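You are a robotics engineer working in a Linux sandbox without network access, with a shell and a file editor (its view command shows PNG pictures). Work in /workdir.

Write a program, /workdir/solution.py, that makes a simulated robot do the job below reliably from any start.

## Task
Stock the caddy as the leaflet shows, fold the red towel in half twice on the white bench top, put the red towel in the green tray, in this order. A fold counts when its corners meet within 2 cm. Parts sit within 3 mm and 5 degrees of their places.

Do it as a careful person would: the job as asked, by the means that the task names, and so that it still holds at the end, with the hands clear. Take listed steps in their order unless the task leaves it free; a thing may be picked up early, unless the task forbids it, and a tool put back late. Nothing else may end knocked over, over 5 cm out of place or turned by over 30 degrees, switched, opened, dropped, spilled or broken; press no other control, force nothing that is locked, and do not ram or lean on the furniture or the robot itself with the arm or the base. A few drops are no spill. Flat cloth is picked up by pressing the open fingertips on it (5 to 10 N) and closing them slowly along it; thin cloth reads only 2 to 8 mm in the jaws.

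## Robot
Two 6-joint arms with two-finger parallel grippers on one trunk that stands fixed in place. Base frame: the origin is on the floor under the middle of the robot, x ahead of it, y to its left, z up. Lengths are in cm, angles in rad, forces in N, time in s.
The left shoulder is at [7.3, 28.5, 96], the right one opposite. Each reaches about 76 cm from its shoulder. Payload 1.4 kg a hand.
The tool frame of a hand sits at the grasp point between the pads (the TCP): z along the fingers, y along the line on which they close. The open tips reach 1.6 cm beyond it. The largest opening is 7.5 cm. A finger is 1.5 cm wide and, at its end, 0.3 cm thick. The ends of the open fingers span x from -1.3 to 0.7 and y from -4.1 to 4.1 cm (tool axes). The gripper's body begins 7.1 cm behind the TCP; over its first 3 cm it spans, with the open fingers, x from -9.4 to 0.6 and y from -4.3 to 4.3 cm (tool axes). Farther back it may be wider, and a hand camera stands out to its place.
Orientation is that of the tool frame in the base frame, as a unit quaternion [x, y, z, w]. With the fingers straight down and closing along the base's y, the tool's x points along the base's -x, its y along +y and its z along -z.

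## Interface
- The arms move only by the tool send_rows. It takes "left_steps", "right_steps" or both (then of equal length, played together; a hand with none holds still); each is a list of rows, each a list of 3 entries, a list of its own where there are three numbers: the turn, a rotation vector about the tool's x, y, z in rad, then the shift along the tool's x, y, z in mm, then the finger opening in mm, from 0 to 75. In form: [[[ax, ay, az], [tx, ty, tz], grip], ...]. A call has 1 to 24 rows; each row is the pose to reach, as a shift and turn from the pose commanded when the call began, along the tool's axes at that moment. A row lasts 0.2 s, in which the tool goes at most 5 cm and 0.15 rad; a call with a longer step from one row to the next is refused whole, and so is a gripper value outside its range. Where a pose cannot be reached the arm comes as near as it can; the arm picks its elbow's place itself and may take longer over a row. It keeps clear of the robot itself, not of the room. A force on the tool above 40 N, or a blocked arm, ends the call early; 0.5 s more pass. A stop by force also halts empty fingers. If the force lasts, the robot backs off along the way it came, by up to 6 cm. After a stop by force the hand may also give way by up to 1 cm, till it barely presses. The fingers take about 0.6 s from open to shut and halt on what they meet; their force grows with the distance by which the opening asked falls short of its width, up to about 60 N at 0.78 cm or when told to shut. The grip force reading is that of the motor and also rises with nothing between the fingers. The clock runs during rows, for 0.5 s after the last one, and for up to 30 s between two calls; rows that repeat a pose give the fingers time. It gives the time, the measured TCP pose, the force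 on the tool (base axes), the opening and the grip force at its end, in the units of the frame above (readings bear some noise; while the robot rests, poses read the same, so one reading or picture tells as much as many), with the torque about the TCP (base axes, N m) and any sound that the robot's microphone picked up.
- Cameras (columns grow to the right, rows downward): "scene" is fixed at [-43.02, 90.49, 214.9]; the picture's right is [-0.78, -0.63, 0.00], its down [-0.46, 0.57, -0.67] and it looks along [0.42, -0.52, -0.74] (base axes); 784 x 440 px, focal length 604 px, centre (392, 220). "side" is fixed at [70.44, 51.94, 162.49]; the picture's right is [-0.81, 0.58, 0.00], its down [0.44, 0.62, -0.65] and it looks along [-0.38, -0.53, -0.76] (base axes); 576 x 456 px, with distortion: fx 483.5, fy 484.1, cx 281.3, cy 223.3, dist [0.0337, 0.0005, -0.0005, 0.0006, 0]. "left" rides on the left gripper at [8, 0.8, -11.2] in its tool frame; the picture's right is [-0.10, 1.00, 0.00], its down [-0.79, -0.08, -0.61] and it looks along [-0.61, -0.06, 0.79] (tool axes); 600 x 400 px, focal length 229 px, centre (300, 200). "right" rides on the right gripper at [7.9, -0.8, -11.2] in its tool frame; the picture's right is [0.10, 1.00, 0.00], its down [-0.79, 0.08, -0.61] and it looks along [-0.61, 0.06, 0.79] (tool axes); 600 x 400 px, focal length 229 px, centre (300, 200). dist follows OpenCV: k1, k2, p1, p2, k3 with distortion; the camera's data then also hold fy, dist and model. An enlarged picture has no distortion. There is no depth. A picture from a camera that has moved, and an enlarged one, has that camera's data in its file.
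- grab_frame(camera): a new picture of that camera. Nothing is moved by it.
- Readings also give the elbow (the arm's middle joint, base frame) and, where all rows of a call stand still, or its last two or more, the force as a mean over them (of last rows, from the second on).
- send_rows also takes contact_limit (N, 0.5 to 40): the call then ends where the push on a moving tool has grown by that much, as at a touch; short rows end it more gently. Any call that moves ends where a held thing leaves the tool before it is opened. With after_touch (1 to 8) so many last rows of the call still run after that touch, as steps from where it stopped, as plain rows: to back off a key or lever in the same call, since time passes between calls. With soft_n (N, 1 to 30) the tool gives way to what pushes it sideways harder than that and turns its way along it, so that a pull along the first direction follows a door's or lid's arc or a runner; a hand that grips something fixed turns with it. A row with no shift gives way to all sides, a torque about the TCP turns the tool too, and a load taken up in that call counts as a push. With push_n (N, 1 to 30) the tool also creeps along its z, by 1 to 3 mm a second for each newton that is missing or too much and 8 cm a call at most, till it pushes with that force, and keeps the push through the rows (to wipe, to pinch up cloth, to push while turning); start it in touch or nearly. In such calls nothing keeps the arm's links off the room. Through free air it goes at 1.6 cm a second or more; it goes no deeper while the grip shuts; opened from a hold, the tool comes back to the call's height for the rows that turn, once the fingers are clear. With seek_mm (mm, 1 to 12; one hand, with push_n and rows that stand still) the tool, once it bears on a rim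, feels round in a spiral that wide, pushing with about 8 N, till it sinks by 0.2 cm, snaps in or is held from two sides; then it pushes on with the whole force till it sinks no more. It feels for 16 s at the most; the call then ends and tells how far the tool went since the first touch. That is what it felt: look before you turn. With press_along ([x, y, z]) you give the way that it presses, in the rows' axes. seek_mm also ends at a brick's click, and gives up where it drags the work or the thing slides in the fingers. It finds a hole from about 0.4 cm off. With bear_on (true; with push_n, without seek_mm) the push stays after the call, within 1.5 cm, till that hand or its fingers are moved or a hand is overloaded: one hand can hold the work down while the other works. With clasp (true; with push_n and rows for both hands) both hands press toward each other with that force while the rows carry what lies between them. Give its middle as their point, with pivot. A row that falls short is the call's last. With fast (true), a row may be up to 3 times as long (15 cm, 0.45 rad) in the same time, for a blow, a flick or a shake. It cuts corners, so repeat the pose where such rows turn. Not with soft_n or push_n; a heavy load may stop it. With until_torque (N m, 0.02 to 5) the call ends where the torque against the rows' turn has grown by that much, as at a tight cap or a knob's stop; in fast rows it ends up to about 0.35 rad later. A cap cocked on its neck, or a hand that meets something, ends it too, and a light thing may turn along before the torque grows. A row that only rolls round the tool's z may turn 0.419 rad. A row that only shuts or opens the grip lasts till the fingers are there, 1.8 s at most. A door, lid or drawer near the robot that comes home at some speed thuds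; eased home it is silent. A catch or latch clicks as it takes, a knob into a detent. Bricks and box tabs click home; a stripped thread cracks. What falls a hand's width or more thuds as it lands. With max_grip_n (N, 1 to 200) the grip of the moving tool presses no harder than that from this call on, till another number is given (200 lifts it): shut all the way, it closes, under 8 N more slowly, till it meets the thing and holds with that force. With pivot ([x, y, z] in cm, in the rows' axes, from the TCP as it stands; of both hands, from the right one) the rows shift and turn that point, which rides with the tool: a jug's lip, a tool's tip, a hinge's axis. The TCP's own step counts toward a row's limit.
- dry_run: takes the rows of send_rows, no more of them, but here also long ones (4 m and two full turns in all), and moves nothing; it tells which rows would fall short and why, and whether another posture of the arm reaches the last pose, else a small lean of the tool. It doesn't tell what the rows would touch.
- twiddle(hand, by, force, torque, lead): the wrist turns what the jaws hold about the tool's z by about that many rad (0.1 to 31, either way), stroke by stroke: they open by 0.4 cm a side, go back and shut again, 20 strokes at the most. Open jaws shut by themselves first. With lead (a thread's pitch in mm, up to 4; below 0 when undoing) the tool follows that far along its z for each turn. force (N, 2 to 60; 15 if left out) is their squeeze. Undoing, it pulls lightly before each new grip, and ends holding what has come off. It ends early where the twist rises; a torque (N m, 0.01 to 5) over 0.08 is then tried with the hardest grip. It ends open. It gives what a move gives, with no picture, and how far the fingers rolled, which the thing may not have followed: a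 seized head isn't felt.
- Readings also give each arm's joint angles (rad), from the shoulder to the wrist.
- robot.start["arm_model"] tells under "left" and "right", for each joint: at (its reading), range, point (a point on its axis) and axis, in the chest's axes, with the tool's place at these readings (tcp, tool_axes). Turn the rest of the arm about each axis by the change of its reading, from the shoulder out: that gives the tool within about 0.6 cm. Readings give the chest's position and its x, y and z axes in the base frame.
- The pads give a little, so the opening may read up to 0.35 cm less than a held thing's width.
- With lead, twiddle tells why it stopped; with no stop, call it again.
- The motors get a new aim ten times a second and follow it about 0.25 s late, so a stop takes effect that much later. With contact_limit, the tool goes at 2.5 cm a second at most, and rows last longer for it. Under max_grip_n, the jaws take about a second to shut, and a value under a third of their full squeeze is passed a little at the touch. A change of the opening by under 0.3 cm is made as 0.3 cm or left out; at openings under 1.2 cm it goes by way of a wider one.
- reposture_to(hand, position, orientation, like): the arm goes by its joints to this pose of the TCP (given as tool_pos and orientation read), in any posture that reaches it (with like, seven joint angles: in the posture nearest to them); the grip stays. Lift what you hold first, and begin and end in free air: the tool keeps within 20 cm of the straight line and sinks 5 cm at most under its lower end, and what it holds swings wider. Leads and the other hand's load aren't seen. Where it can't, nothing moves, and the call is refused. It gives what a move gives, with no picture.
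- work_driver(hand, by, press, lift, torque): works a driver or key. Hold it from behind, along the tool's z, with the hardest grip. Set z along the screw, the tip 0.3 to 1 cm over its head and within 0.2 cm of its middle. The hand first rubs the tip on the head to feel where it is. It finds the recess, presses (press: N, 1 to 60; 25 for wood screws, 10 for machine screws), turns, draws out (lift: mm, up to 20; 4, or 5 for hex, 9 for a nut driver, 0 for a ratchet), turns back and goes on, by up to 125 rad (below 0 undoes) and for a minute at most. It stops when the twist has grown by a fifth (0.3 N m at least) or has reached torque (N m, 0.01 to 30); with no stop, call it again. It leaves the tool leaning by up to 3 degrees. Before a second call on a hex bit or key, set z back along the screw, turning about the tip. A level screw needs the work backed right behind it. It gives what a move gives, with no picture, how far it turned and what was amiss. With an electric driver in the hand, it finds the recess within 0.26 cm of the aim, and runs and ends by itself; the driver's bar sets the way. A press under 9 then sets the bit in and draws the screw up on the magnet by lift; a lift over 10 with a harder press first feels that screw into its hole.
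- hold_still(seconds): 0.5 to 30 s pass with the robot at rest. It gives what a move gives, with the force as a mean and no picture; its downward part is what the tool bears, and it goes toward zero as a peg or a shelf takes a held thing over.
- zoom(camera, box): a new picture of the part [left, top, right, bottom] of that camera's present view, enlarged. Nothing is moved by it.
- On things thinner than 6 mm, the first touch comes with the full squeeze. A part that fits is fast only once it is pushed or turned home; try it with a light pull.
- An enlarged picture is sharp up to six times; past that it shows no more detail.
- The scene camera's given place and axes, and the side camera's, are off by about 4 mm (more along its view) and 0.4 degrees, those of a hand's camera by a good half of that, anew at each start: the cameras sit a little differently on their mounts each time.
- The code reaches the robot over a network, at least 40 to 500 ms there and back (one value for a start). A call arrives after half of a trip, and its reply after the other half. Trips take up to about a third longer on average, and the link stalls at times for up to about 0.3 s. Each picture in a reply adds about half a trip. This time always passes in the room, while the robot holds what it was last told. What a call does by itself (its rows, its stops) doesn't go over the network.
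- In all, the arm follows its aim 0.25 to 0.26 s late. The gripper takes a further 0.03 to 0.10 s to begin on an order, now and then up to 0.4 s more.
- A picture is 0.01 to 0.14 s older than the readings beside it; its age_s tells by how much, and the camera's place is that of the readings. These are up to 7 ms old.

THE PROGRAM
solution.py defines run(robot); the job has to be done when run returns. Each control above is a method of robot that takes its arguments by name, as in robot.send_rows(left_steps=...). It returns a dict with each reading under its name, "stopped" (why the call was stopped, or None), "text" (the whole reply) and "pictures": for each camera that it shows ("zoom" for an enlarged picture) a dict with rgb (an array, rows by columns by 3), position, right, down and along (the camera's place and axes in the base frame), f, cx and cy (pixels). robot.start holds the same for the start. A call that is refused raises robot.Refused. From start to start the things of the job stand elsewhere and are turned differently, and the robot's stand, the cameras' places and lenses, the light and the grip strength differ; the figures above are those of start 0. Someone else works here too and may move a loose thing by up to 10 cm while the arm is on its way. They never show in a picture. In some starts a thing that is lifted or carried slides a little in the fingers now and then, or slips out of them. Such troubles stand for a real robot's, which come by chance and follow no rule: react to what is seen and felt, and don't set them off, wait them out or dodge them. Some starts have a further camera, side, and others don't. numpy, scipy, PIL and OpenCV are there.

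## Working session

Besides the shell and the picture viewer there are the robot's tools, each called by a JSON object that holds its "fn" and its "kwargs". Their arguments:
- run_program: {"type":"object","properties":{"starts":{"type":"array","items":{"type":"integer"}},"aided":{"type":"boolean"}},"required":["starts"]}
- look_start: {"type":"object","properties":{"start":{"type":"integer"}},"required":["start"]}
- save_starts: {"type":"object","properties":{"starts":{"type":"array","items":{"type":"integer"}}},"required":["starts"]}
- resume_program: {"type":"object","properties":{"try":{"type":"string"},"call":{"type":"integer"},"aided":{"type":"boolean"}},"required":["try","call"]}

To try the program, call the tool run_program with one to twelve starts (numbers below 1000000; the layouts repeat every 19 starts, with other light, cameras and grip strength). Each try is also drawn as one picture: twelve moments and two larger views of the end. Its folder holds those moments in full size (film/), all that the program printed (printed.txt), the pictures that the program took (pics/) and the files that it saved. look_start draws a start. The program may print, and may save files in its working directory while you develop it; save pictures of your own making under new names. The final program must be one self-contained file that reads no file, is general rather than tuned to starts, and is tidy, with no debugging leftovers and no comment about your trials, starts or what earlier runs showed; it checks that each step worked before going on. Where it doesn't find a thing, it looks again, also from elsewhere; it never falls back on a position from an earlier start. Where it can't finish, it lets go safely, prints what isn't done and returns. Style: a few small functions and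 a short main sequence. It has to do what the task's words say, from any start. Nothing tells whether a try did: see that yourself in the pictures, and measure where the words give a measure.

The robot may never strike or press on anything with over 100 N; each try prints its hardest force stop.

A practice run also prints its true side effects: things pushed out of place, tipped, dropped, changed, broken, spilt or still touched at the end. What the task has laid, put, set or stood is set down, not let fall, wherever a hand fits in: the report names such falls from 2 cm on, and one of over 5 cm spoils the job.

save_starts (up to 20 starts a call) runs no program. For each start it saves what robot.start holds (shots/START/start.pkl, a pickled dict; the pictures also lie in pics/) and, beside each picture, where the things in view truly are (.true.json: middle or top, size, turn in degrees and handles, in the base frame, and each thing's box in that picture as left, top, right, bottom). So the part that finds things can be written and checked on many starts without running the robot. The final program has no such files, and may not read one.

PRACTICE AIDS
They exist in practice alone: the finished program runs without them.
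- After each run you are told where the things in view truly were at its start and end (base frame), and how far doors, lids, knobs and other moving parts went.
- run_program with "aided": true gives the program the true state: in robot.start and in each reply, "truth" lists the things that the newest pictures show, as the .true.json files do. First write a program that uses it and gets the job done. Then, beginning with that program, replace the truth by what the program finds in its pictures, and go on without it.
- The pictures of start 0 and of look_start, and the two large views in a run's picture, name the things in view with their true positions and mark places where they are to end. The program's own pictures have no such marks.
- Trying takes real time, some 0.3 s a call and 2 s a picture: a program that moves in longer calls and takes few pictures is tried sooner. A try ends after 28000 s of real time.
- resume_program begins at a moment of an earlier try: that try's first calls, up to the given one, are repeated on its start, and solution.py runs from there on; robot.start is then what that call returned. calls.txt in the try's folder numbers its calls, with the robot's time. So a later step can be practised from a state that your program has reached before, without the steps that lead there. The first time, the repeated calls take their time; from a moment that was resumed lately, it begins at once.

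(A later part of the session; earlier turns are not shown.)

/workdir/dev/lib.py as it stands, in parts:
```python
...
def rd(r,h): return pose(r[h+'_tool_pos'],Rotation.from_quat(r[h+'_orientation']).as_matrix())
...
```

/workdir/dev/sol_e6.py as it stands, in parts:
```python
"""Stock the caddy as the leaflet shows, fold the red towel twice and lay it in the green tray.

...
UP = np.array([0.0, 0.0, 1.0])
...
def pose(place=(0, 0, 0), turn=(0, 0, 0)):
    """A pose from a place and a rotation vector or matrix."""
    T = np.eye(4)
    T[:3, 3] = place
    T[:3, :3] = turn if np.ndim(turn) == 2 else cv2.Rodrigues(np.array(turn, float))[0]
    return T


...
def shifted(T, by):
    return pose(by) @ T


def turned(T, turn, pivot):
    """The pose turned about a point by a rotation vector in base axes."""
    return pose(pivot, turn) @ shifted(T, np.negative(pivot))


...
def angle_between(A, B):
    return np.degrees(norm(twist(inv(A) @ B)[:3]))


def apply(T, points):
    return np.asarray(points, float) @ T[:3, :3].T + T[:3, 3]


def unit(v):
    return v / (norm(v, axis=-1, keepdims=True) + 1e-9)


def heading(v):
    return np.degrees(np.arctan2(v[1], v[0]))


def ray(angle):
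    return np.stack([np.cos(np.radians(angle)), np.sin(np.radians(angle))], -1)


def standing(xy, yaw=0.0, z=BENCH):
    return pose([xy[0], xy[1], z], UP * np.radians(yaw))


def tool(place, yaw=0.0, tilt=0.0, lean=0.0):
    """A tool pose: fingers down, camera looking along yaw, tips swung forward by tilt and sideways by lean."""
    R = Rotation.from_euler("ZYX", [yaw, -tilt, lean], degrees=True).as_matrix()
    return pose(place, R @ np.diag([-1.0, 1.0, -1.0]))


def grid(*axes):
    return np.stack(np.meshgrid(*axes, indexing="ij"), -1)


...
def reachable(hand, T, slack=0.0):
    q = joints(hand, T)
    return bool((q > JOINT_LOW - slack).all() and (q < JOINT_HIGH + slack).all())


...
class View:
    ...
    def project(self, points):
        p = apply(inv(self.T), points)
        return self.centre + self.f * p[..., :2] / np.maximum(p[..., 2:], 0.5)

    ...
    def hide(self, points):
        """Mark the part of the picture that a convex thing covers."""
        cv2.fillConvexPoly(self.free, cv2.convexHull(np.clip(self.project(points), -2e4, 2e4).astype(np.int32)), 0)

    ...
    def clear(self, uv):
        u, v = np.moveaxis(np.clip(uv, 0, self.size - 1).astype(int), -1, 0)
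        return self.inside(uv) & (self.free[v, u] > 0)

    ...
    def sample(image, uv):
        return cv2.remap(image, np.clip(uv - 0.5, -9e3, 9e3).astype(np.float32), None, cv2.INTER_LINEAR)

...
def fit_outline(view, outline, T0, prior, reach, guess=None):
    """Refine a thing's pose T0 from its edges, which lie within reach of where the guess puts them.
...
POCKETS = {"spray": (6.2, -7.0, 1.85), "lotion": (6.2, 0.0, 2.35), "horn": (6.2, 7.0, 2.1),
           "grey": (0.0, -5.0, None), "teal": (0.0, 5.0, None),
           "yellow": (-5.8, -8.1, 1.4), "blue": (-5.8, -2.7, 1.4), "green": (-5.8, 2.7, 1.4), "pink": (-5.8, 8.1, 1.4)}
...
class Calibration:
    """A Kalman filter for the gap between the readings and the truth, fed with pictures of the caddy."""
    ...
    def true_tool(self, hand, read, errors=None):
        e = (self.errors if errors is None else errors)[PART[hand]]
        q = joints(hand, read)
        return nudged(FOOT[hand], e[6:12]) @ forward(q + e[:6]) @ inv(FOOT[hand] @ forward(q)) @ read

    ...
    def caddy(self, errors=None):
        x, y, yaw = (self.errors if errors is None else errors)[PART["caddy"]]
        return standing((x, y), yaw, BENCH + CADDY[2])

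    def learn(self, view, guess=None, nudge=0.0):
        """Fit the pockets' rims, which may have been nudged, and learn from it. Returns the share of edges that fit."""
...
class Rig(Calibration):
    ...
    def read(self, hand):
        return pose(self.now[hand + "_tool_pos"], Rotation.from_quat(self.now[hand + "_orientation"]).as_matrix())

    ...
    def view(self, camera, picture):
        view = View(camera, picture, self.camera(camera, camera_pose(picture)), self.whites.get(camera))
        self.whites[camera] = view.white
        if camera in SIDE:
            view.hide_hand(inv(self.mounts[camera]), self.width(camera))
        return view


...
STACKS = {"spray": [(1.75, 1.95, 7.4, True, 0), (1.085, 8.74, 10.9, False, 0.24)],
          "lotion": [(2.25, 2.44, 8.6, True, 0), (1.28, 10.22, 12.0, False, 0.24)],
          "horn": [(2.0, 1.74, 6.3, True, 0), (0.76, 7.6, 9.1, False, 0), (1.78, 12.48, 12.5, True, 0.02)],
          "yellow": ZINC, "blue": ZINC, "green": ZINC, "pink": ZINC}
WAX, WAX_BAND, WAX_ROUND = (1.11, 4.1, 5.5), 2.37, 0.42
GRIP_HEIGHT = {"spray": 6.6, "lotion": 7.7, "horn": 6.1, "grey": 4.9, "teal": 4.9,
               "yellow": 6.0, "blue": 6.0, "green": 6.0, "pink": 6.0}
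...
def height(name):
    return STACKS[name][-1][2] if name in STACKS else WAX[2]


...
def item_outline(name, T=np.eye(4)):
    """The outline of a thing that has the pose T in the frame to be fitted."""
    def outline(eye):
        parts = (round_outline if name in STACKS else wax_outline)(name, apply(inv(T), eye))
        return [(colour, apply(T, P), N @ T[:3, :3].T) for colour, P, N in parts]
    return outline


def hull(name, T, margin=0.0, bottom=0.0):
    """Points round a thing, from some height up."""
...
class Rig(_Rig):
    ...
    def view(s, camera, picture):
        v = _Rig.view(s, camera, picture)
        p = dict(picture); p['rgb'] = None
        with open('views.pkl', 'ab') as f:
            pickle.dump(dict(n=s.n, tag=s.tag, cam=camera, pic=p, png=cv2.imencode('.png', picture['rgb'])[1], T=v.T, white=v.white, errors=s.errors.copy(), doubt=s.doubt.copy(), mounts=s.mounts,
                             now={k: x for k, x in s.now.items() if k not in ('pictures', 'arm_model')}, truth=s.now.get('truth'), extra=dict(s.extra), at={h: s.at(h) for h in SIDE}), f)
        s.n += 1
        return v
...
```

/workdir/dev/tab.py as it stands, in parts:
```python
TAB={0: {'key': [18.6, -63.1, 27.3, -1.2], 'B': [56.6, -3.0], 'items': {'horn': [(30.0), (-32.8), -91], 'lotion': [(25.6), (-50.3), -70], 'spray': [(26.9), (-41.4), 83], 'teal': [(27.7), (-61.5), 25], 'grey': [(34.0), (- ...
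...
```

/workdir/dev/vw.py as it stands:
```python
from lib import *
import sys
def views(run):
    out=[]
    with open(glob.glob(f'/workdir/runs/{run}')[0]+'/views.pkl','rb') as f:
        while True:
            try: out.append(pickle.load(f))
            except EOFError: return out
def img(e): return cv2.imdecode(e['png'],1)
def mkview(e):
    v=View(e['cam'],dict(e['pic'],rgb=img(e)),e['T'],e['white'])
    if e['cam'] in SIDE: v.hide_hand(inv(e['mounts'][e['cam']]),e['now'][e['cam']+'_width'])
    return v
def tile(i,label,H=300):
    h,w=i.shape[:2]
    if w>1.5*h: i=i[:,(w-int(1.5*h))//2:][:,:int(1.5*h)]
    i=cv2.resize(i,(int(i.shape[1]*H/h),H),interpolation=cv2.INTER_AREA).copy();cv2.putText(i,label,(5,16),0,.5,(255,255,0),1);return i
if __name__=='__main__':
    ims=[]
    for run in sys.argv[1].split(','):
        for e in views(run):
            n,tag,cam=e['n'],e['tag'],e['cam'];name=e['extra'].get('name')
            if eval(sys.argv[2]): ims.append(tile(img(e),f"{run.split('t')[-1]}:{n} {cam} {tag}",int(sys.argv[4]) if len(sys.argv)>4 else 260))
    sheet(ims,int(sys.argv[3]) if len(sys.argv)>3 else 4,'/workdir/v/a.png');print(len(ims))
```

```bash
cd /workdir/dev && cat > s2.py <<'E'
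from vw import *
import time
from scipy import optimize
def skin(name, eye):
    """A grid of points over the part of a thing that faces a place in its frame."""
    if name in STACKS:
        z, angle = np.moveaxis(grid(np.arange(0.3, STACKS[name][0][2], 0.1), heading(eye) + np.linspace(-55, 55, 24)), -1, 0)
        return np.dstack([STACKS[name][0][0] * ray(angle), z])
    run, x = np.moveaxis(grid(np.arange(-5, 7.6, 0.1), np.linspace(-0.6, 0.6, 6)), -1, 0)
    return np.dstack([x, np.sign(eye[1]) * (WAX[1] - np.maximum(run, 0)), WAX[2] + np.minimum(run, 0)])
def print_of(view, points, blur):
    uv = view.project(points)
    patch = view.sample(view.both, uv)
    fine = cv2.GaussianBlur(patch, (0, 0), blur) - cv2.GaussianBlur(patch, (0, 0), 3*blur+3)
    return np.tanh(fine*6)*view.clear(uv)[..., None]
def track(ref, view, name, C0, pivot):
    """C0: item in tool frame at the reference; ref.M, view.M: tool pose"""
    P = apply(C0, skin(name, apply(inv(ref.M@C0), ref.T[:3, 3])))
    down = -C0[:3,2]; fwd=np.cross([0,1,0],down)
    def moved(x): return pose(x[1]*down+x[2]*fwd+[0,x[3],0],(0,x[0],0))
    def cost(x, blur, A):
        B = print_of(view, apply(view.M@moved(x), P), blur)
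        return -(A*B).sum()/(norm(A)*norm(B)+1e-6) + 0.02*np.log1p(np.sum(np.square(x/np.array([.1,.6,.3,.1]))))
    A = print_of(ref, apply(ref.M, P), 2)
    X=grid(np.arange(-.45,.46,.05),np.arange(-.6,2.5,.2),[0],[0]).reshape(-1,4)
    c=np.array([cost(x,2,A) for x in X])
    A = print_of(ref, apply(ref.M, P), .8)
    best=None
    for x in [X[0]*0]+list(X[np.argsort(c)[:5]]):
        r=optimize.minimize(cost,x,(.8,A),'Nelder-Mead',options=dict(initial_simplex=x+np.r_[[[0]*4],np.diag([.03,.1,.1,.05])],xatol=.004,fatol=1e-3))
        if best is None or r.fun<best.fun: best=r
    return best.x,-best.fun,-cost(X[0]*0,.8,A)
def prep(e):
    v=mkview(e);v.M=v.T@inv(e['mounts']['right']);v.both=np.dstack([v.hue,v.light]);return v
if __name__=='__main__':
  for run in sys.argv[1].split(','):
    V=[e for e in views(run) if e['tag'] in('sight','take')];ref=None
    for e in V:
        if e['tag']=='take': ref=None;continue
        if e['cam']!='right' or 'item' not in e['extra']: continue
        if ref is None: ref=e;continue
        name=e['extra']['name'];a,b=prep(ref),prep(e)
        C0=inv(a.M)@ref['at']['right']@ref['extra']['item'];t=time.time()
        x,s,s0=track(a,b,name,C0,None)
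        print(run[4:],name,ref['n'],e['n'],'%.1f'%np.degrees(x[0]),x[1:],'%.2f %.2f'%(s,s0),'%.1fs'%(time.time()-t))
E
python3 s2.py 011_start4,011_start18,011_start8,011_start6,011_start12,011_start14 | awk '{printf "%s%s", $0, (NR%2?" || ":"\n")}'
```

```text
start4 spray 15 16 0.3 [-0.02  0.01  0.01] 0.95 0.94 0.2s || start4 lotion 19 20 0.0 [ 0.   -0.01 -0.01] 0.99 0.99 0.3s
start4 horn 23 24 0.1 [ 0.03 -0.03  0.  ] 0.99 0.99 0.2s || start4 horn 23 25 0.1 [ 0.01 -0.02 -0.  ] 0.99 0.99 0.2s
start4 horn 23 26 0.1 [ 0.03 -0.03  0.  ] 0.99 0.99 0.2s || start4 horn 23 27 0.0 [ 0.01 -0.01 -0.  ] 0.99 0.99 0.2s
start4 horn 23 28 0.1 [ 0.02 -0.02 -0.  ] 0.99 0.99 0.2s || start4 horn 23 29 0.1 [ 0.01 -0.01  0.  ] 0.99 0.99 0.2s
start4 horn 23 30 0.2 [ 0.03 -0.02  0.  ] 0.99 0.99 0.2s || start4 horn 23 31 0.2 [ 0.02 -0.01  0.  ] 0.99 0.99 0.2s
start4 grey 34 35 0.5 [ 0.07 -0.04  0.01] 0.82 0.80 0.2s || start4 teal 38 39 -0.2 [ 0.04 -0.04 -0.04] 0.85 0.84 0.2s
start4 yellow 42 43 -0.0 [ 0.02 -0.03  0.  ] 0.95 0.95 0.2s || start4 yellow 42 44 0.2 [ 0.04 -0.05 -0.  ] 0.98 0.97 0.2s
start4 blue 47 48 -0.2 [ 0.    0.01 -0.01] 0.93 0.93 0.2s || start4 green 51 52 -0.4 [ 0.  0. -0.] 0.90 0.90 0.2s
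start4 green 51 53 -0.6 [ 0.02 -0.01 -0.01] 0.86 0.85 0.2s || start4 green 51 54 -0.9 [ 0.03 -0.01 -0.01] 0.86 0.85 0.2s
start4 green 51 55 -0.7 [ 0.02 -0.   -0.01] 0.86 0.85 0.2s || start4 green 51 56 -0.5 [ 0.03 -0.01 -0.01] 0.87 0.86 0.1s
start4 green 51 57 0.8 [-0.    0.01 -0.01] 0.87 0.85 0.2s || start4 green 51 58 0.6 [ 0.    0.01 -0.01] 0.86 0.84 0.2s
start4 green 51 59 0.7 [ 0.    0.01 -0.01] 0.88 0.85 0.2s || start4 green 64 65 -0.3 [ 0.    0.01 -0.01] 0.91 0.90 0.2s
start4 pink 68 69 0.0 [-0.01 -0.   -0.  ] 0.94 0.94 0.2s || start18 spray 16 17 -0.0 [-0.03  0.02 -0.  ] 0.96 0.96 0.3s
start18 lotion 20 21 -0.1 [ 0. -0. -0.] 0.99 0.99 0.3s || start18 horn 24 25 0.2 [-0.04  0.03  0.01] 0.85 0.84 0.2s
start18 horn 24 26 0.2 [-0.  0.  0.] 0.93 0.93 0.2s || start18 horn 24 27 1.5 [-0.02  0.    0.  ] 0.92 0.86 0.2s
start18 horn 24 28 7.7 [-0.58  0.4   0.  ] 0.82 0.35 0.3s || start18 grey 31 32 0.1 [0.   0.01 0.05] 0.80 0.79 0.2s
start18 teal 35 36 -0.0 [ 0.02 -0.01  0.06] 0.80 0.79 0.2s || start18 yellow 39 40 0.0 [ 0.05 -0.03  0.  ] 0.94 0.94 0.2s
start18 blue 43 44 -0.3 [ 0.03 -0.01 -0.  ] 0.92 0.92 0.2s || start18 green 47 48 -0.2 [ 0.02 -0.02 -0.  ] 0.95 0.95 0.2s
start18 green 47 49 -0.1 [ 0.03 -0.03 -0.  ] 0.95 0.94 0.2s || start18 pink 52 53 0.4 [-0.02 -0.01  0.  ] 0.90 0.90 0.2s
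start8 spray 21 22 0.0 [ 0. -0.  0.] 0.99 0.99 0.2s || start8 spray 21 23 0.1 [ 0.   -0.01  0.  ] 0.99 0.99 0.2s
start8 spray 21 24 -0.0 [ 0. -0.  0.] 0.99 0.99 0.2s || start8 lotion 27 28 -0.1 [-0. -0. -0.] 0.99 0.99 0.3s
start8 horn 31 32 0.5 [ 0.04 -0.04  0.01] 0.91 0.91 0.2s || start8 grey 50 51 -0.2 [ 0.04 -0.06 -0.01] 0.64 0.63 0.2s
start8 grey 50 52 -0.3 [ 0.04 -0.07 -0.01] 0.67 0.66 0.2s || start8 grey 50 53 -0.3 [ 0.02 -0.03  0.  ] 0.65 0.64 0.2s
start8 grey 50 54 -0.2 [ 0.04 -0.05 -0.  ] 0.65 0.65 0.2s || start8 grey 50 55 -0.5 [ 0.08 -0.13 -0.02] 0.67 0.65 0.2s
start8 teal 58 59 0.0 [ 0.02 -0.04 -0.01] 0.88 0.87 0.2s || start8 teal 58 60 0.1 [ 0.01 -0.02 -0.01] 0.86 0.86 0.2s
start8 yellow 63 64 -0.1 [ 0.02 -0.02  0.01] 0.98 0.98 0.2s || start8 blue 67 68 0.2 [-0.01 -0.01  0.  ] 0.98 0.98 0.2s
start8 green 71 72 -0.1 [ 0.02 -0.01  0.  ] 0.83 0.83 0.2s || start8 pink 75 76 0.2 [ 0.   -0.01  0.  ] 0.92 0.92 0.2s
start6 spray 18 19 0.0 [ 0.04 -0.04  0.  ] 0.99 0.99 0.2s || start6 lotion 29 30 0.0 [ 0.02 -0.02  0.  ] 0.99 0.99 0.3s
start6 horn 33 34 0.4 [ 0.02 -0.02  0.  ] 0.94 0.94 0.2s || start12 spray 18 19 0.2 [-0.02  0.01  0.01] 0.98 0.98 0.2s
start12 lotion 22 23 0.1 [ 0.01 -0.02 -0.01] 0.99 0.99 0.3s || start12 lotion 22 24 0.1 [ 0.   -0.01 -0.  ] 0.99 0.99 0.3s
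start12 lotion 22 25 0.2 [ 0.01 -0.02 -0.  ] 0.99 0.99 0.3s || start12 horn 28 29 0.4 [ 0.   -0.01  0.01] 0.98 0.98 0.2s
start12 horn 28 30 -0.3 [-0.01  0.    0.01] 0.99 0.98 0.2s || start12 horn 28 31 -0.2 [-0.   -0.01  0.01] 0.99 0.98 0.2s
start12 horn 28 32 0.6 [-0.    0.    0.01] 0.98 0.98 0.2s || start12 grey 35 36 -0.2 [ 0.02 -0.42  0.27] 0.62 0.39 0.2s
start12 grey 35 37 3.1 [ 0.11  0.03 -0.07] 0.56 -0.00 0.2s || start12 grey 35 38 -0.6 [ 0.2  -4.45  0.73] 0.58 0.18 0.2s
start12 grey 35 39 4.1 [ 0.1   0.04 -0.01] 0.60 0.14 0.2s || start12 grey 35 40 3.9 [ 0.1  0.  -0. ] 0.64 0.17 0.2s
start12 grey 35 41 3.8 [ 0.06 -0.01 -0.08] 0.64 0.57 0.2s || start12 grey 35 42 2.4 [-0.03 -0.06 -0.01] 0.60 0.47 0.2s
start12 teal 46 47 0.3 [ 0.01 -0.    0.02] 0.83 0.83 0.2s || start12 yellow 50 51 -0.2 [ 0.01 -0.01  0.01] 0.95 0.95 0.2s
start12 blue 54 55 0.5 [ 0.01 -0.04  0.01] 0.94 0.93 0.2s || start12 green 58 59 0.4 [ 0.01 -0.03  0.  ] 0.95 0.95 0.2s
start12 pink 62 63 0.2 [-0.   -0.01  0.  ] 0.96 0.96 0.2s || start14 spray 15 16 0.5 [ 0.   -0.02  0.  ] 0.97 0.97 0.2s
start14 lotion 19 20 0.3 [ 0.02 -0.05  0.  ] 0.99 0.99 0.3s || start14 horn 24 25 0.3 [-0. -0. -0.] 0.99 0.99 0.2s
start14 horn 24 26 -0.0 [0.22 0.02 0.  ] 0.98 0.68 0.2s || start14 grey 29 30 0.2 [ 0.03 -0.04  0.04] 0.82 0.81 0.2s
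start14 teal 33 34 -0.5 [ 0.06 -0.05 -0.02] 0.80 0.79 0.2s || start14 yellow 37 38 -0.0 [ 0.01 -0.01  0.  ] 0.99 0.99 0.2s
start14 blue 41 42 0.5 [-0.   -0.03  0.01] 0.94 0.94 0.2s || start14 green 45 46 0.1 [-0. -0.  0.] 0.98 0.98 0.2s
start14 green 45 47 -0.0 [ 0. -0. -0.] 0.99 0.99 0.1s || start14 green 45 48 0.1 [-0.    0.01 -0.  ] 0.98 0.98 0.2s
start14 green 45 49 0.0 [ 0.01  0.   -0.  ] 0.99 0.98 0.2s || start14 green 45 50 0.0 [ 0.    0.01 -0.  ] 0.98 0.98 0.2s
start14 green 45 51 0.2 [ 0.01 -0.   -0.  ] 0.98 0.98 0.1s || start14 green 45 52 0.3 [ 0.    0.01 -0.  ] 0.99 0.98 0.1s
start14 pink 56 57 -0.3 [ 0.03 -0.01  0.  ] 0.93 0.93 0.2s || 
```

```bash
cd /workdir/dev && python3 vw.py 011_start12 "35<=n<=43" 5 270; grep -A16 "take grey" ../runs/011_start12/log.txt | cut -c1-190 | sed 's/array//'
```

```text
9
[210 219 p35] take grey True 2.15 36.0 moved [-0.06 -0.38] tilt 49
[215 225 p36]   sight  foot [-11.1    6.79  19.39] dheld [ 0.09 -0.01 -0.12] 2.0 err [ 0.09 -0.09 -0.04] tilt 30.5 30
[223 234 p37]   sight  foot [0.11 0.16 2.01] dheld [ 0.12 -0.09 -0.11] 0.4 err [ 0.12 -0.06 -0.04] tilt 0.4 0
[229 240 p37]   lower False [ 0.18 -0.    1.09] [ 0.09 -0.1   0.7 ] [ 0.27 -0.01  0.04] [ 0.2   0.03 -0.11] [ 0.19 -0.17 -0.14] 6 true (([ 0.  , -0.1 , -0.05]), 1)
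[234 246 p38]   sight  foot [ 0.15 -0.07  2.58] dheld [ 0.01 -0.06 -0.04] 0.2 err [ 0.03  0.02 -0.07] tilt 0.4 1
[240 252 p38]   lower False [0.15 0.06 1.14] [0.08 0.1  0.63] [-0.11 -0.   -0.26] [-0.07  0.02 -0.3 ] [-0.05 -0.08 -0.35] 6 true (([-0.2 , -0.1 , -0.25]), 1)
[246 258 p39]   sight  foot [-0.01 -0.15  1.94] dheld [-0.05  0.    0.12] 0.5 err [ 0.09 -0.02 -0.11] tilt 0.7 1
[251 264 p39]   lower False [0.11 0.11 1.05] [-0.09  0.14  0.29] [-0.08  0.16 -0.33] [-0.09  0.16 -0.38] [-0.04  0.09 -0.31] 6 true (([-0.2 ,  0.  , -0.25]), 0)
[257 271 p40]   sight  foot [0.03 0.1  2.13] dheld [ 0.01  0.02 -0.04] 0.4 err [ 0.11 -0.02 -0.02] tilt 0.6 1
[262 276 p40]   lower False [-0.03 -0.18  0.7 ] [ 0.06 -0.24  0.3 ] [-0.09 -0.14 -0.29] [-0.07 -0.22 -0.26] [-0.12 -0.16 -0.42] 6 true (([-0.2 , -0.1 , -0.25]), 0)
[268 283 p41]   sight  foot [0.46 0.39 2.8 ] dheld [ 0.45  0.   -0.21] 7.3 err [ 0.06  0.14 -0.27] tilt 7.6 2
[275 289 p41]   lower False [0.14 0.02 0.72] [-0.01 -0.06 -0.08] [0.38 0.04 0.37] [0.39 0.09 0.07] [ 0.5  -0.23  0.04] 6 true (([ 0.3 , -0.1 ,  0.45]), 7)
[281 296 p42]   sight  foot [-0.08 -0.01  1.83] dheld [-0.01  0.02  0.02] 0.3 err [ 0.08 -0.01 -0.32] tilt 3.0 7
[287 303 p42]   lower False [-0.1   0.14  0.48] [-0.07  0.05 -0.69] [-0.19  0.05 -0.46] [-0.12 -0.03 -0.86] [-0.05 -0.08 -1.01] 7 true (([-0.2 ,  0.1 , -0.65]), 6)
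[293 309 p43]   sight  foot [-0.05 -0.03  2.12] dheld [-0.05  0.05  0.  ] 0.6 err [ 0.1   0.01 -0.33] tilt 3.2 7
[299 315 p43]   lower True [-0.03  0.24  0.96] [0.06 0.4  0.39] [-0.03  0.3  -0.46] [-0.06  0.21 -0.78] [-0.04  0.16 -1.8 ] 6 true (([-0.2 ,  0.2 , -1.45]), 6)
[310 323 p45]   seated True (([-0.2 ,  0.  , -2.25]), 0)
```

View /workdir/v/a.png

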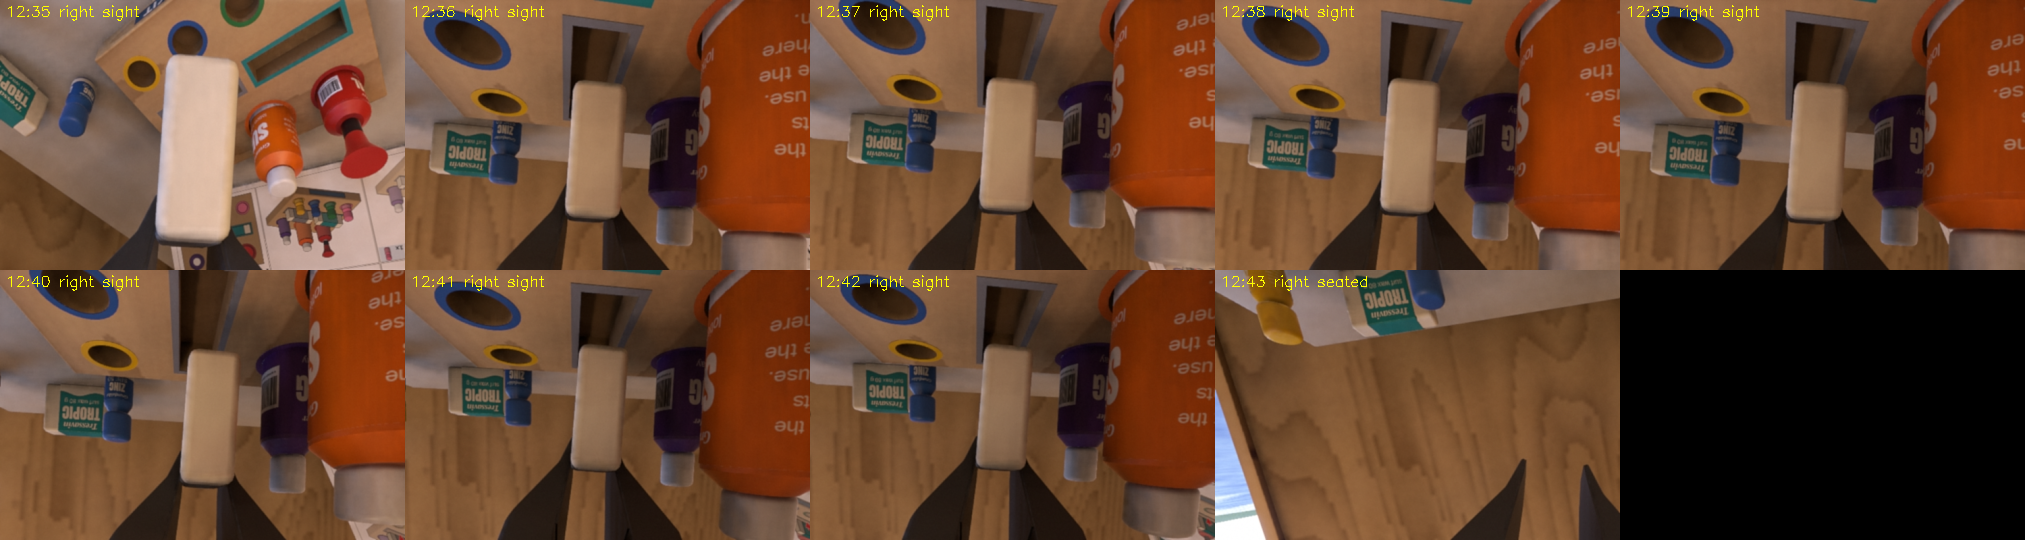

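```bash
cd /workdir/dev && cat > s3.py <<'E'
from vw import *
KIND={'horn':'signal horn','lotion':'sun lotion bottle','spray':'sting spray can','teal':'lesson wax block','grey':'lesson wax block'}
def snap(name,held):
    a=held[:3,2] if name in STACKS else held[:3,0]
    b=unit(a*[1,0,1]) if name in STACKS else np.array([0,np.sign(a[1]),0])
    g=apply(held,UP*GRIP_HEIGHT[name]);return turned(held,np.cross(a,b),g)
PR={'none':None,'tight':[.01,.015,.01,.15,.2,.15],'mid':[.01,.03,.01,.25,.2,.25],'pos':[.01,.015,.01,.4,.2,.4],'loose':[0.015, 0.1, 0.015, 0.5, 0.2, 0.5]}
R={}
for run in sorted(glob.glob('/workdir/runs/011*')):
    V=views(run.split('/')[-1]);first=None;k=0;tc=None
    for e in V:
        tr=e['truth'] or [];c=[t for t in tr if t['name']=='lesson caddy' and 'centre' in t]
        if c: tc=standing(c[0]['centre'],c[0]['yaw']+90,77)
        if e['tag']=='take': first=None;k=0
        if e['tag']!='sight' or e['cam']!='right': continue
        k+=1
        if first is None: first=e
        if k!=2: continue
        name=e['extra']['name'];h0=first['extra']['item'];held=snap(name,h0);T=e['at']['right']
        nxt=[f for f in V if f['n']==e['n']+1][0]
        cal=Calibration(e['mounts']);cal.errors=e['errors'].copy();cal.doubt=e['doubt'].copy()
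        v=mkview(e);free=v.free.copy();v.hide(hull(name,T@held,.3))
        for f in e['extra']['filled']: v.hide(hull(f,cal.caddy()@pose((*POCKETS[f][:2],-2.2)),.2,2.2))
        if cal.learn(v,nudge=.1)<.5: continue
        v.free=free;T=cal.true_tool('right',rd(e['now'],'right'))
        c=[t for t in tr if t['name']==KIND.get(name,'face zinc stick')]
        if not c: continue
        t=max(c,key=lambda t:t['centre'][2]-(norm(apply(inv(tc),t['centre'])[:2]-POCKETS[name][:2])));tt=apply(inv(tc),t['centre'])
        for key,p in PR.items():
            H=held;sh=0
            if p: x,_,sh=fit_outline(v,item_outline(name,held),T,np.diag(np.square(p)),.4);H=pose(x[3:],x[:3])@held
            I=inv(cal.caddy())@T@H;err=apply(I,UP*height(name)/2)-tt
            Rh=(inv(cal.caddy())@T)[:3,:3];f=unit(np.cross(Rh[:,1],UP));f*=np.sign(f@-Rh[:,0])
            if norm(err)<3: R.setdefault((key,name if name in('spray','lotion','horn') else 'wax' if name not in STACKS else 'zinc'),[]).append([err@f,err@Rh[:,1],err[2],np.degrees(np.arccos(min(I[2,2],1)))-t['tilt'],sh,angle_between(h0,held)])
for k in sorted(R,key=lambda k:k[::-1]):
    a=np.array(R[k]);print('%-6s %-6s'%k,len(a),'mean',a.mean(0),'sd',a.std(0)[:4],'max',abs(a).max(0)[[0,1,2,3,5]])
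E
time python3 s3.py
```

```text
loose  horn   12 mean [-0.08 -0.06  0.02 -2.22  0.63  0.23] sd [0.11 0.15 0.12 2.05] max [0.28 0.25 0.32 5.47 0.57]
mid    horn   12 mean [-0.08 -0.06  0.04 -1.22  0.59  0.23] sd [0.13 0.15 0.14 0.85] max [0.34 0.25 0.33 3.04 0.57]
none   horn   12 mean [-0.1  -0.06  0.13 -0.72  0.    0.23] sd [0.21 0.12 0.14 0.82] max [0.65 0.24 0.37 2.69 0.57]
pos    horn   12 mean [-0.06 -0.06  0.02 -0.88  0.59  0.23] sd [0.14 0.15 0.13 0.79] max [0.37 0.26 0.32 2.83 0.57]
tight  horn   12 mean [-0.12 -0.07  0.07 -0.9   0.58  0.23] sd [0.21 0.15 0.15 0.8 ] max [0.64 0.26 0.32 2.81 0.57]
loose  lotion 12 mean [ 0.08  0.06 -0.09  0.1   0.68  0.12] sd [0.1  0.06 0.08 0.5 ] max [0.27 0.16 0.27 0.87 0.35]
mid    lotion 12 mean [ 0.07  0.06 -0.08 -0.1   0.67  0.12] sd [0.09 0.06 0.07 0.47] max [0.24 0.15 0.23 0.8  0.35]
none   lotion 12 mean [ 0.07  0.06  0.09 -0.1   0.    0.12] sd [0.12 0.13 0.13 0.46] max [0.26 0.25 0.39 0.82 0.35]
pos    lotion 12 mean [ 0.06  0.06 -0.07 -0.05  0.68  0.12] sd [0.08 0.06 0.05 0.42] max [0.2  0.15 0.15 0.69 0.35]
tight  lotion 12 mean [ 0.05  0.06 -0.04 -0.08  0.66  0.12] sd [0.08 0.06 0.07 0.41] max [0.19 0.15 0.15 0.73 0.35]
loose  spray  12 mean [ 0.18  0.04 -0.04 -0.6   0.69  0.11] sd [0.13 0.03 0.07 0.76] max [0.45 0.08 0.24 1.86 0.26]
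mid    spray  12 mean [ 0.12  0.04 -0.03 -0.28  0.7   0.11] sd [0.09 0.03 0.04 0.37] max [0.29 0.09 0.09 0.68 0.26]
none   spray  12 mean [0.09 0.06 0.06 0.01 0.   0.11] sd [0.09 0.09 0.05 0.36] max [0.23 0.22 0.16 0.63 0.26]
pos    spray  12 mean [ 0.18  0.04 -0.07 -0.15  0.7   0.11] sd [0.15 0.04 0.08 0.31] max [0.56 0.08 0.3  0.64 0.26]
tight  spray  12 mean [ 0.1   0.04 -0.03 -0.18  0.69  0.11] sd [0.08 0.03 0.04 0.33] max [0.29 0.09 0.09 0.63 0.26]
loose  wax    21 mean [-0.01 -0.02 -0.01  0.07  0.76  0.48] sd [0.04 0.2  0.06 0.38] max [0.13 0.29 0.2  0.82 4.1 ]
mid    wax    21 mean [-0.01 -0.02 -0.02  0.08  0.76  0.48] sd [0.03 0.2  0.04 0.35] max [0.05 0.28 0.09 0.6  4.1 ]
none   wax    21 mean [ 0.01  0.02 -0.02  0.15  0.    0.48] sd [0.16 0.2  0.15 0.52] max [0.36 0.36 0.44 0.95 4.1 ]
pos    wax    21 mean [-0.01 -0.01 -0.02  0.07  0.76  0.48] sd [0.03 0.2  0.04 0.35] max [0.05 0.28 0.09 0.59 4.1 ]
tight  wax    21 mean [ 0.   -0.02 -0.02  0.08  0.75  0.48] sd [0.06 0.2  0.04 0.35] max [0.21 0.29 0.1  0.59 4.1 ]
loose  zinc   41 mean [-0.1  -0.04  0.   -0.76  0.79  0.11] sd [0.09 0.14 0.08 1.22] max [0.27 0.25 0.19 4.65 0.34]
mid    zinc   41 mean [-0.07 -0.04 -0.03 -0.22  0.76  0.11] sd [0.08 0.14 0.07 0.51] max [0.25 0.26 0.21 1.15 0.34]
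none   zinc   41 mean [-0.04 -0.   -0.06  0.02  0.    0.11] sd [0.14 0.17 0.08 0.53] max [0.43 0.34 0.26 1.87 0.34]
pos    zinc   41 mean [-0.08 -0.04 -0.02 -0.13  0.77  0.11] sd [0.08 0.14 0.07 0.46] max [0.25 0.25 0.22 1.49 0.34]
tight  zinc   41 mean [-0.06 -0.04 -0.03 -0.11  0.76  0.11] sd [0.07 0.14 0.07 0.49] max [0.25 0.26 0.21 1.37 0.34]
real	0m19.299s
user	0m18.689s
sys	0m0.312s
```

```bash
cd /workdir/dev && cat > q7.py <<'E'
from vw import *
exec(open('tab.py').read())
for s in TAB:
    B=TAB[s]['B'];x=max(B[0]-33,29.5)+7.3;o=[]
    for D in (B[1]-3,B[1]+3):
        best=None
        for lean in range(-45,31,5):
            for tilt in range(-10,41,5):
                T=tool((0,0,0),0,tilt,lean);T=shifted(T,np.array([x,D-1.5,76])-apply(T,(0,0,1.6)))
                if reachable('right',T) and abs(tilt)<=15: best=(lean,tilt);break
            if best:break
        o.append(best)
    print(s,B,o,end=' | ' if s%2==0 else '\n')
print()
# which things were moved by someone: truth at the first and last view of stocking
for run in sorted(glob.glob('/workdir/runs/0[01][167]*')):
    try: V=views(run.split('/')[-1])
    except Exception: continue
    last={}
    for e in V:
        for t in e['truth'] or []:
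            if t['name'] in('green tray','lesson caddy','red towel','leaflet') and 'centre' in t:
                if t['name']=='red towel' and e['tag'] not in('find','cal','survey','take','sight','seated','start'): continue
                p=last.get(t['name'])
                if p is not None and norm(np.subtract(p,t['centre'])[:2])>2: print(run[-11:],t['name'],e['n'],e['tag'],p,t['centre'])
                last[t['name']]=t['centre']
E
python3 q7.py; grep -c "survey" ../runs/0{07,11}*/log.txt | grep -v ":1$" | tr '\n' ' '; grep -h "LOOKAGAIN" ../runs/011*/log.txt | cut -c1-80 | head
```

```text
0 [56.6, -3.0] [(-40, 10), (-30, 10)] | 1 [56.6, 12.0] [(-10, 10), (0, 15)]
2 [71.6, 12.0] [(5, 15), (20, 15)] | 3 [61.6, 2.0] [(-30, 10), (-20, 10)]
4 [61.6, 2.0] [(-30, 10), (-20, 10)] | 5 [61.6, 7.0] [(-25, 15), (-10, 15)]
6 [56.6, 7.0] [(-25, 15), (-10, 15)] | 7 [56.6, 7.0] [(-25, 15), (-10, 15)]
8 [61.6, 2.0] [(-30, 10), (-20, 10)] | 9 [66.6, 7.0] [(-15, 10), (-5, 15)]
10 [61.6, 2.0] [(-30, 10), (-20, 10)] | 11 [61.6, 2.0] [(-30, 10), (-20, 10)]
12 [66.6, 7.0] [(-15, 10), (-5, 15)] | 13 [56.6, 7.0] [(-25, 15), (-10, 15)]
14 [66.6, 7.0] [(-15, 10), (-5, 15)] | 15 [66.6, -3.0] [(-35, 10), (-25, 15)]
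16 [56.6, 7.0] [(-25, 15), (-10, 15)] | 17 [61.6, 2.0] [(-30, 10), (-20, 10)]
18 [51.6, 7.0] [(-25, 15), (-10, 15)] | 
007_start15 green tray 85 under4 [49.4, 31.9, 76.0] [50.2, 28.3, 76.0]
007_start15 green tray 89 lift4 [50.3, 27.0, 76.0] [49.0, 25.2, 76.0]
007_start18 green tray 82 under4 [34.6, 43.0, 76.0] [34.5, 38.2, 76.0]
../runs/007_start0/log.txt:2 ../runs/007_start14/log.txt:5 ../runs/007_start6/log.txt:6 ../runs/007_start8/log.txt:2 ../runs/011_start15/log.txt:5 ../runs/011_start4/log.txt:2 ../runs/011_start6/log.txt:6 ../runs/011_start8/log.txt:3 [122 127 p24] LOOKAGAIN horn [0.2  0.55]
[242 249 p46] LOOKAGAIN teal None
[271 280 p57] LOOKAGAIN teal None
[336 347 p51] LOOKAGAIN pink [-0.56 -0.79]
```

```bash
cd /workdir/runs && for s in 0 15 9 14 3 4 18 8; do echo "-- $s"; grep -E "flat1 w|lift2 w|hang2 w|fold1 held w|fold1 w" 011_start$s/log.txt | sed 's/^\[[^]]*\] //' | cut -c1-175; done | head -50
```

```text
-- 0
flat1 w 7.49 7.49 24.2 16.5 75.5 | 53.1 18.4 74.6 | 53.9 -23.4 74.3 | 24.8 -23.7 74.3 0.97 75.5 tips
lift2 w 0.38 0.34 26.1 17.4 74.9 | 51.8 18.3 74.6 | 52.7 -23.4 74.3 | 26.9 -24.1 74.3 0.91 77.4 tips [39.  15.4 76. ] [ 39.9 -22.1  76.1]
hang2 w 0.38 0.34 38.3 17.1 77.9 | 40.2 17.1 77.9 | 40.3 -23.7 77.9 | 37.5 -23.4 77.9 0.13 92.4 tips [39.3 14.8 91.1] [ 39.1 -22.3  91.1]
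fold1 held w 0.34 0.34 43.1 17.7 74.3 | 43.8 17.5 75.3 | 43.3 -24.0 74.6 | 42.4 -24.1 74.3 0.5 77.2 tips [30.3 14.5 75.9] [ 30.1 -22.1  75.9]
fold1 w 7.45 7.49 43.1 17.7 74.3 | 43.8 17.5 75.3 | 43.3 -24.0 74.6 | 42.4 -24.1 74.3 0.5 76.6 tips
-- 15
flat1 w 7.49 7.49 31.2 17.4 75.0 | 60.0 20.8 74.6 | 61.1 -20.4 77.0 | 32.8 -23.1 74.3 0.97 77.0 tips
lift2 w 0.4 0.36 33.0 18.5 74.9 | 58.9 20.6 74.6 | 59.5 -20.2 77.3 | 34.4 -23.0 74.3 0.91 77.3 tips [46.1 16.6 75.9] [ 47.4 -21.   75.9]
hang2 w 0.4 0.36 44.8 17.9 77.6 | 46.4 17.9 77.5 | 47.6 -22.6 77.5 | 45.9 -23.1 77.6 0.12 92.2 tips [46.5 15.5 90.9] [ 46.7 -22.1  90.8]
fold1 held w 0.36 0.36 47.2 18.6 74.3 | 48.3 19.0 75.0 | 48.3 -22.8 74.7 | 47.7 -23.2 74.5 0.5 77.1 tips [34.9 15.1 75.9] [ 35.  -21.8  75.9]
fold1 w 7.46 7.46 47.3 18.6 74.3 | 48.4 19.0 75.0 | 48.3 -22.8 74.7 | 47.8 -23.2 74.4 0.51 75.8 tips
-- 9
flat1 w 7.5 7.49 32.8 25.7 74.9 | 62.0 27.0 74.6 | 61.3 -14.9 74.3 | 32.3 -14.3 74.3 0.98 75.1 tips
lift2 w 0.39 0.38 34.6 26.6 74.8 | 60.7 26.9 74.6 | 59.4 -15.0 74.3 | 34.1 -14.8 74.3 0.92 77.2 tips [47.7 24.9 75.8] [ 47.2 -13.2  75.7]
hang2 w 0.39 0.38 46.0 26.5 77.6 | 47.7 25.3 77.6 | 48.5 -14.8 78.2 | 45.5 -14.4 77.9 0.14 92.5 tips [47.2 24.8 90.9] [ 47.2 -13.1  91.2]
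fold1 held w 0.36 0.36 47.4 26.7 74.3 | 48.2 26.9 75.3 | 47.5 -15.0 74.8 | 47.0 -15.0 74.3 0.5 77.2 tips [34.8 24.5 75.9] [ 34.8 -13.   76.1]
fold1 w 7.48 7.48 47.4 26.6 74.3 | 48.2 26.9 75.3 | 47.6 -15.0 74.7 | 47.1 -15.0 74.3 0.51 75.9 tips
-- 14
flat1 w 7.46 7.46 33.3 25.8 75.1 | 62.2 25.9 74.7 | 61.3 -15.9 74.3 | 32.2 -14.4 74.3 0.96 75.4 tips
lift2 w 0.36 0.38 34.8 26.5 74.8 | 60.7 25.8 74.6 | 59.6 -15.9 74.3 | 34.2 -15.0 74.3 0.91 77.2 tips [48.  23.9 75.9] [ 47.1 -13.5  75.8]
hang2 w 0.36 0.38 46.9 26.7 77.5 | 48.0 25.6 77.5 | 48.6 -15.1 77.9 | 47.6 -14.6 77.6 0.14 92.3 tips [47.3 24.5 90.9] [ 47.4 -12.6  91.1]
fold1 held w 0.35 0.37 46.6 26.9 74.3 | 47.4 26.6 75.3 | 47.5 -15.0 74.7 | 46.8 -14.9 74.3 0.5 77.1 tips [34.5 24.2 75.7] [ 34.2 -12.6  76. ]
fold1 w 7.45 7.46 46.6 26.9 74.3 | 47.4 26.6 75.2 | 47.6 -15.0 74.7 | 46.9 -14.9 74.3 0.5 76.6 tips
-- 3
flat1 w 7.48 7.52 26.4 21.0 74.4 | 55.0 23.6 74.8 | 56.8 -18.0 74.3 | 27.7 -19.3 74.3 0.98 75.0 tips
lift2 w 0.36 0.36 27.2 21.7 74.5 | 52.3 23.9 74.7 | 55.7 -17.7 74.3 | 29.9 -19.8 74.3 0.91 77.4 tips [40.8 20.9 75.9] [ 42.7 -17.1  76. ]
hang2 w 0.36 0.36 40.3 21.9 76.6 | 41.6 22.1 79.1 | 43.4 -18.7 77.6 | 41.0 -19.4 77.8 0.13 92.5 tips [41.5 20.  91. ] [ 41.6 -18.   90.9]
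fold1 held w 0.36 0.36 44.1 21.6 74.4 | 42.5 22.2 75.3 | 43.1 -19.3 74.7 | 42.1 -20.2 74.7 0.49 77.4 tips [30.7 19.9 75.7] [ 30.  -17.7  76.1]
fold1 w 7.44 7.48 44.2 21.5 74.4 | 42.6 22.1 75.3 | 43.1 -19.3 74.6 | 42.2 -20.1 74.8 0.5 75.8 tips
-- 4
flat1 w 7.47 7.5 27.4 20.7 75.6 | 56.0 21.7 74.6 | 56.7 -20.0 74.3 | 27.8 -19.4 74.9 0.96 75.7 tips
lift2 w 0.44 0.41 29.4 21.7 74.5 | 55.3 21.7 74.6 | 55.7 -20.0 74.3 | 30.0 -19.9 74.8 0.92 77.5 tips [42.7 19.3 76.3] [ 42.9 -17.7  76.2]
hang2 w 0.44 0.41 41.3 21.8 77.5 | 43.6 21.4 77.7 | 43.8 -20.0 78.0 | 41.4 -19.4 77.9 0.14 92.4 tips [42.  19.7 91. ] [ 42.3 -17.5  91.1]
fold1 held w 0.41 0.39 43.3 21.9 74.3 | 43.8 21.5 75.2 | 43.4 -20.0 74.7 | 42.7 -19.8 74.3 0.49 77.1 tips [30.7 19.3 75.9] [ 30.3 -17.2  75.9]
fold1 w 7.5 7.5 43.3 21.9 74.3 | 43.8 21.5 75.2 | 43.4 -20.0 74.6 | 42.7 -19.8 74.3 0.5 76.4 tips
-- 18
flat1 w 7.5 7.47 37.5 15.4 74.4 | 55.2 16.2 74.7 | 49.0 5.3 74.3 | 37.0 3.4 74.5 0.26 81.7 tips
lift2 w 0.0 0.0 37.7 15.9 74.4 | 55.2 16.2 74.7 | 49.0 5.3 74.3 | 36.9 3.2 74.5 0.26 81.5 tips [52.3 15.9 80.8] [51.9  1.9 79.4]
hang2 w 0.0 0.0 37.7 15.9 74.4 | 55.2 16.2 74.7 | 49.0 5.3 74.3 | 36.9 3.2 74.5 0.26 81.5 tips [52.2 15.7 81.1] [51.9  1.7 80. ]
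fold1 held w 0.0 0.0 37.7 15.9 74.4 | 55.2 16.2 74.7 | 49.0 5.3 74.3 | 36.9 3.2 74.5 0.26 81.5 tips [50.3 11.6 90.3] [49.9 -0.5 89.4]
fold1 w 7.45 7.5 37.7 15.9 74.4 | 55.2 16.2 74.7 | 49.0 5.3 74.3 | 36.9 3.2 74.5 0.26 81.5 tips
-- 8
flat1 w 7.48 7.5 27.5 14.0 75.6 | 51.0 14.6 74.6 | 53.9 -20.5 74.3 | 26.4 -11.8 74.3 0.73 77.0 tips
lift2 w 0.4 0.4 29.8 14.7 75.6 | 49.8 14.4 74.7 | 52.7 -20.3 74.3 | 27.9 -11.7 74.3 0.67 77.4 tips [42.3 12.  75.9] [ 41.2 -11.3  75.8]
hang2 w 0.4 0.4 36.6 15.0 78.9 | 42.9 16.9 76.6 | 39.7 -15.9 78.2 | 39.6 -15.4 76.7 0.19 92.4 tips [41.7 12.  91. ] [ 41.3 -10.7  91. ]
fold1 held w 0.36 0.4 40.8 14.2 74.4 | 47.0 20.1 75.0 | 45.0 -20.2 74.3 | 46.5 -15.0 74.3 0.44 79.9 tips [34.8 12.  78.6] [ 34.8 -10.4  78.3]
fold1 w 7.5 7.46 40.8 14.4 74.3 | 47.3 20.2 74.6 | 45.0 -20.2 74.3 | 46.5 -15.0 74.3 0.47 78.9 tips
```

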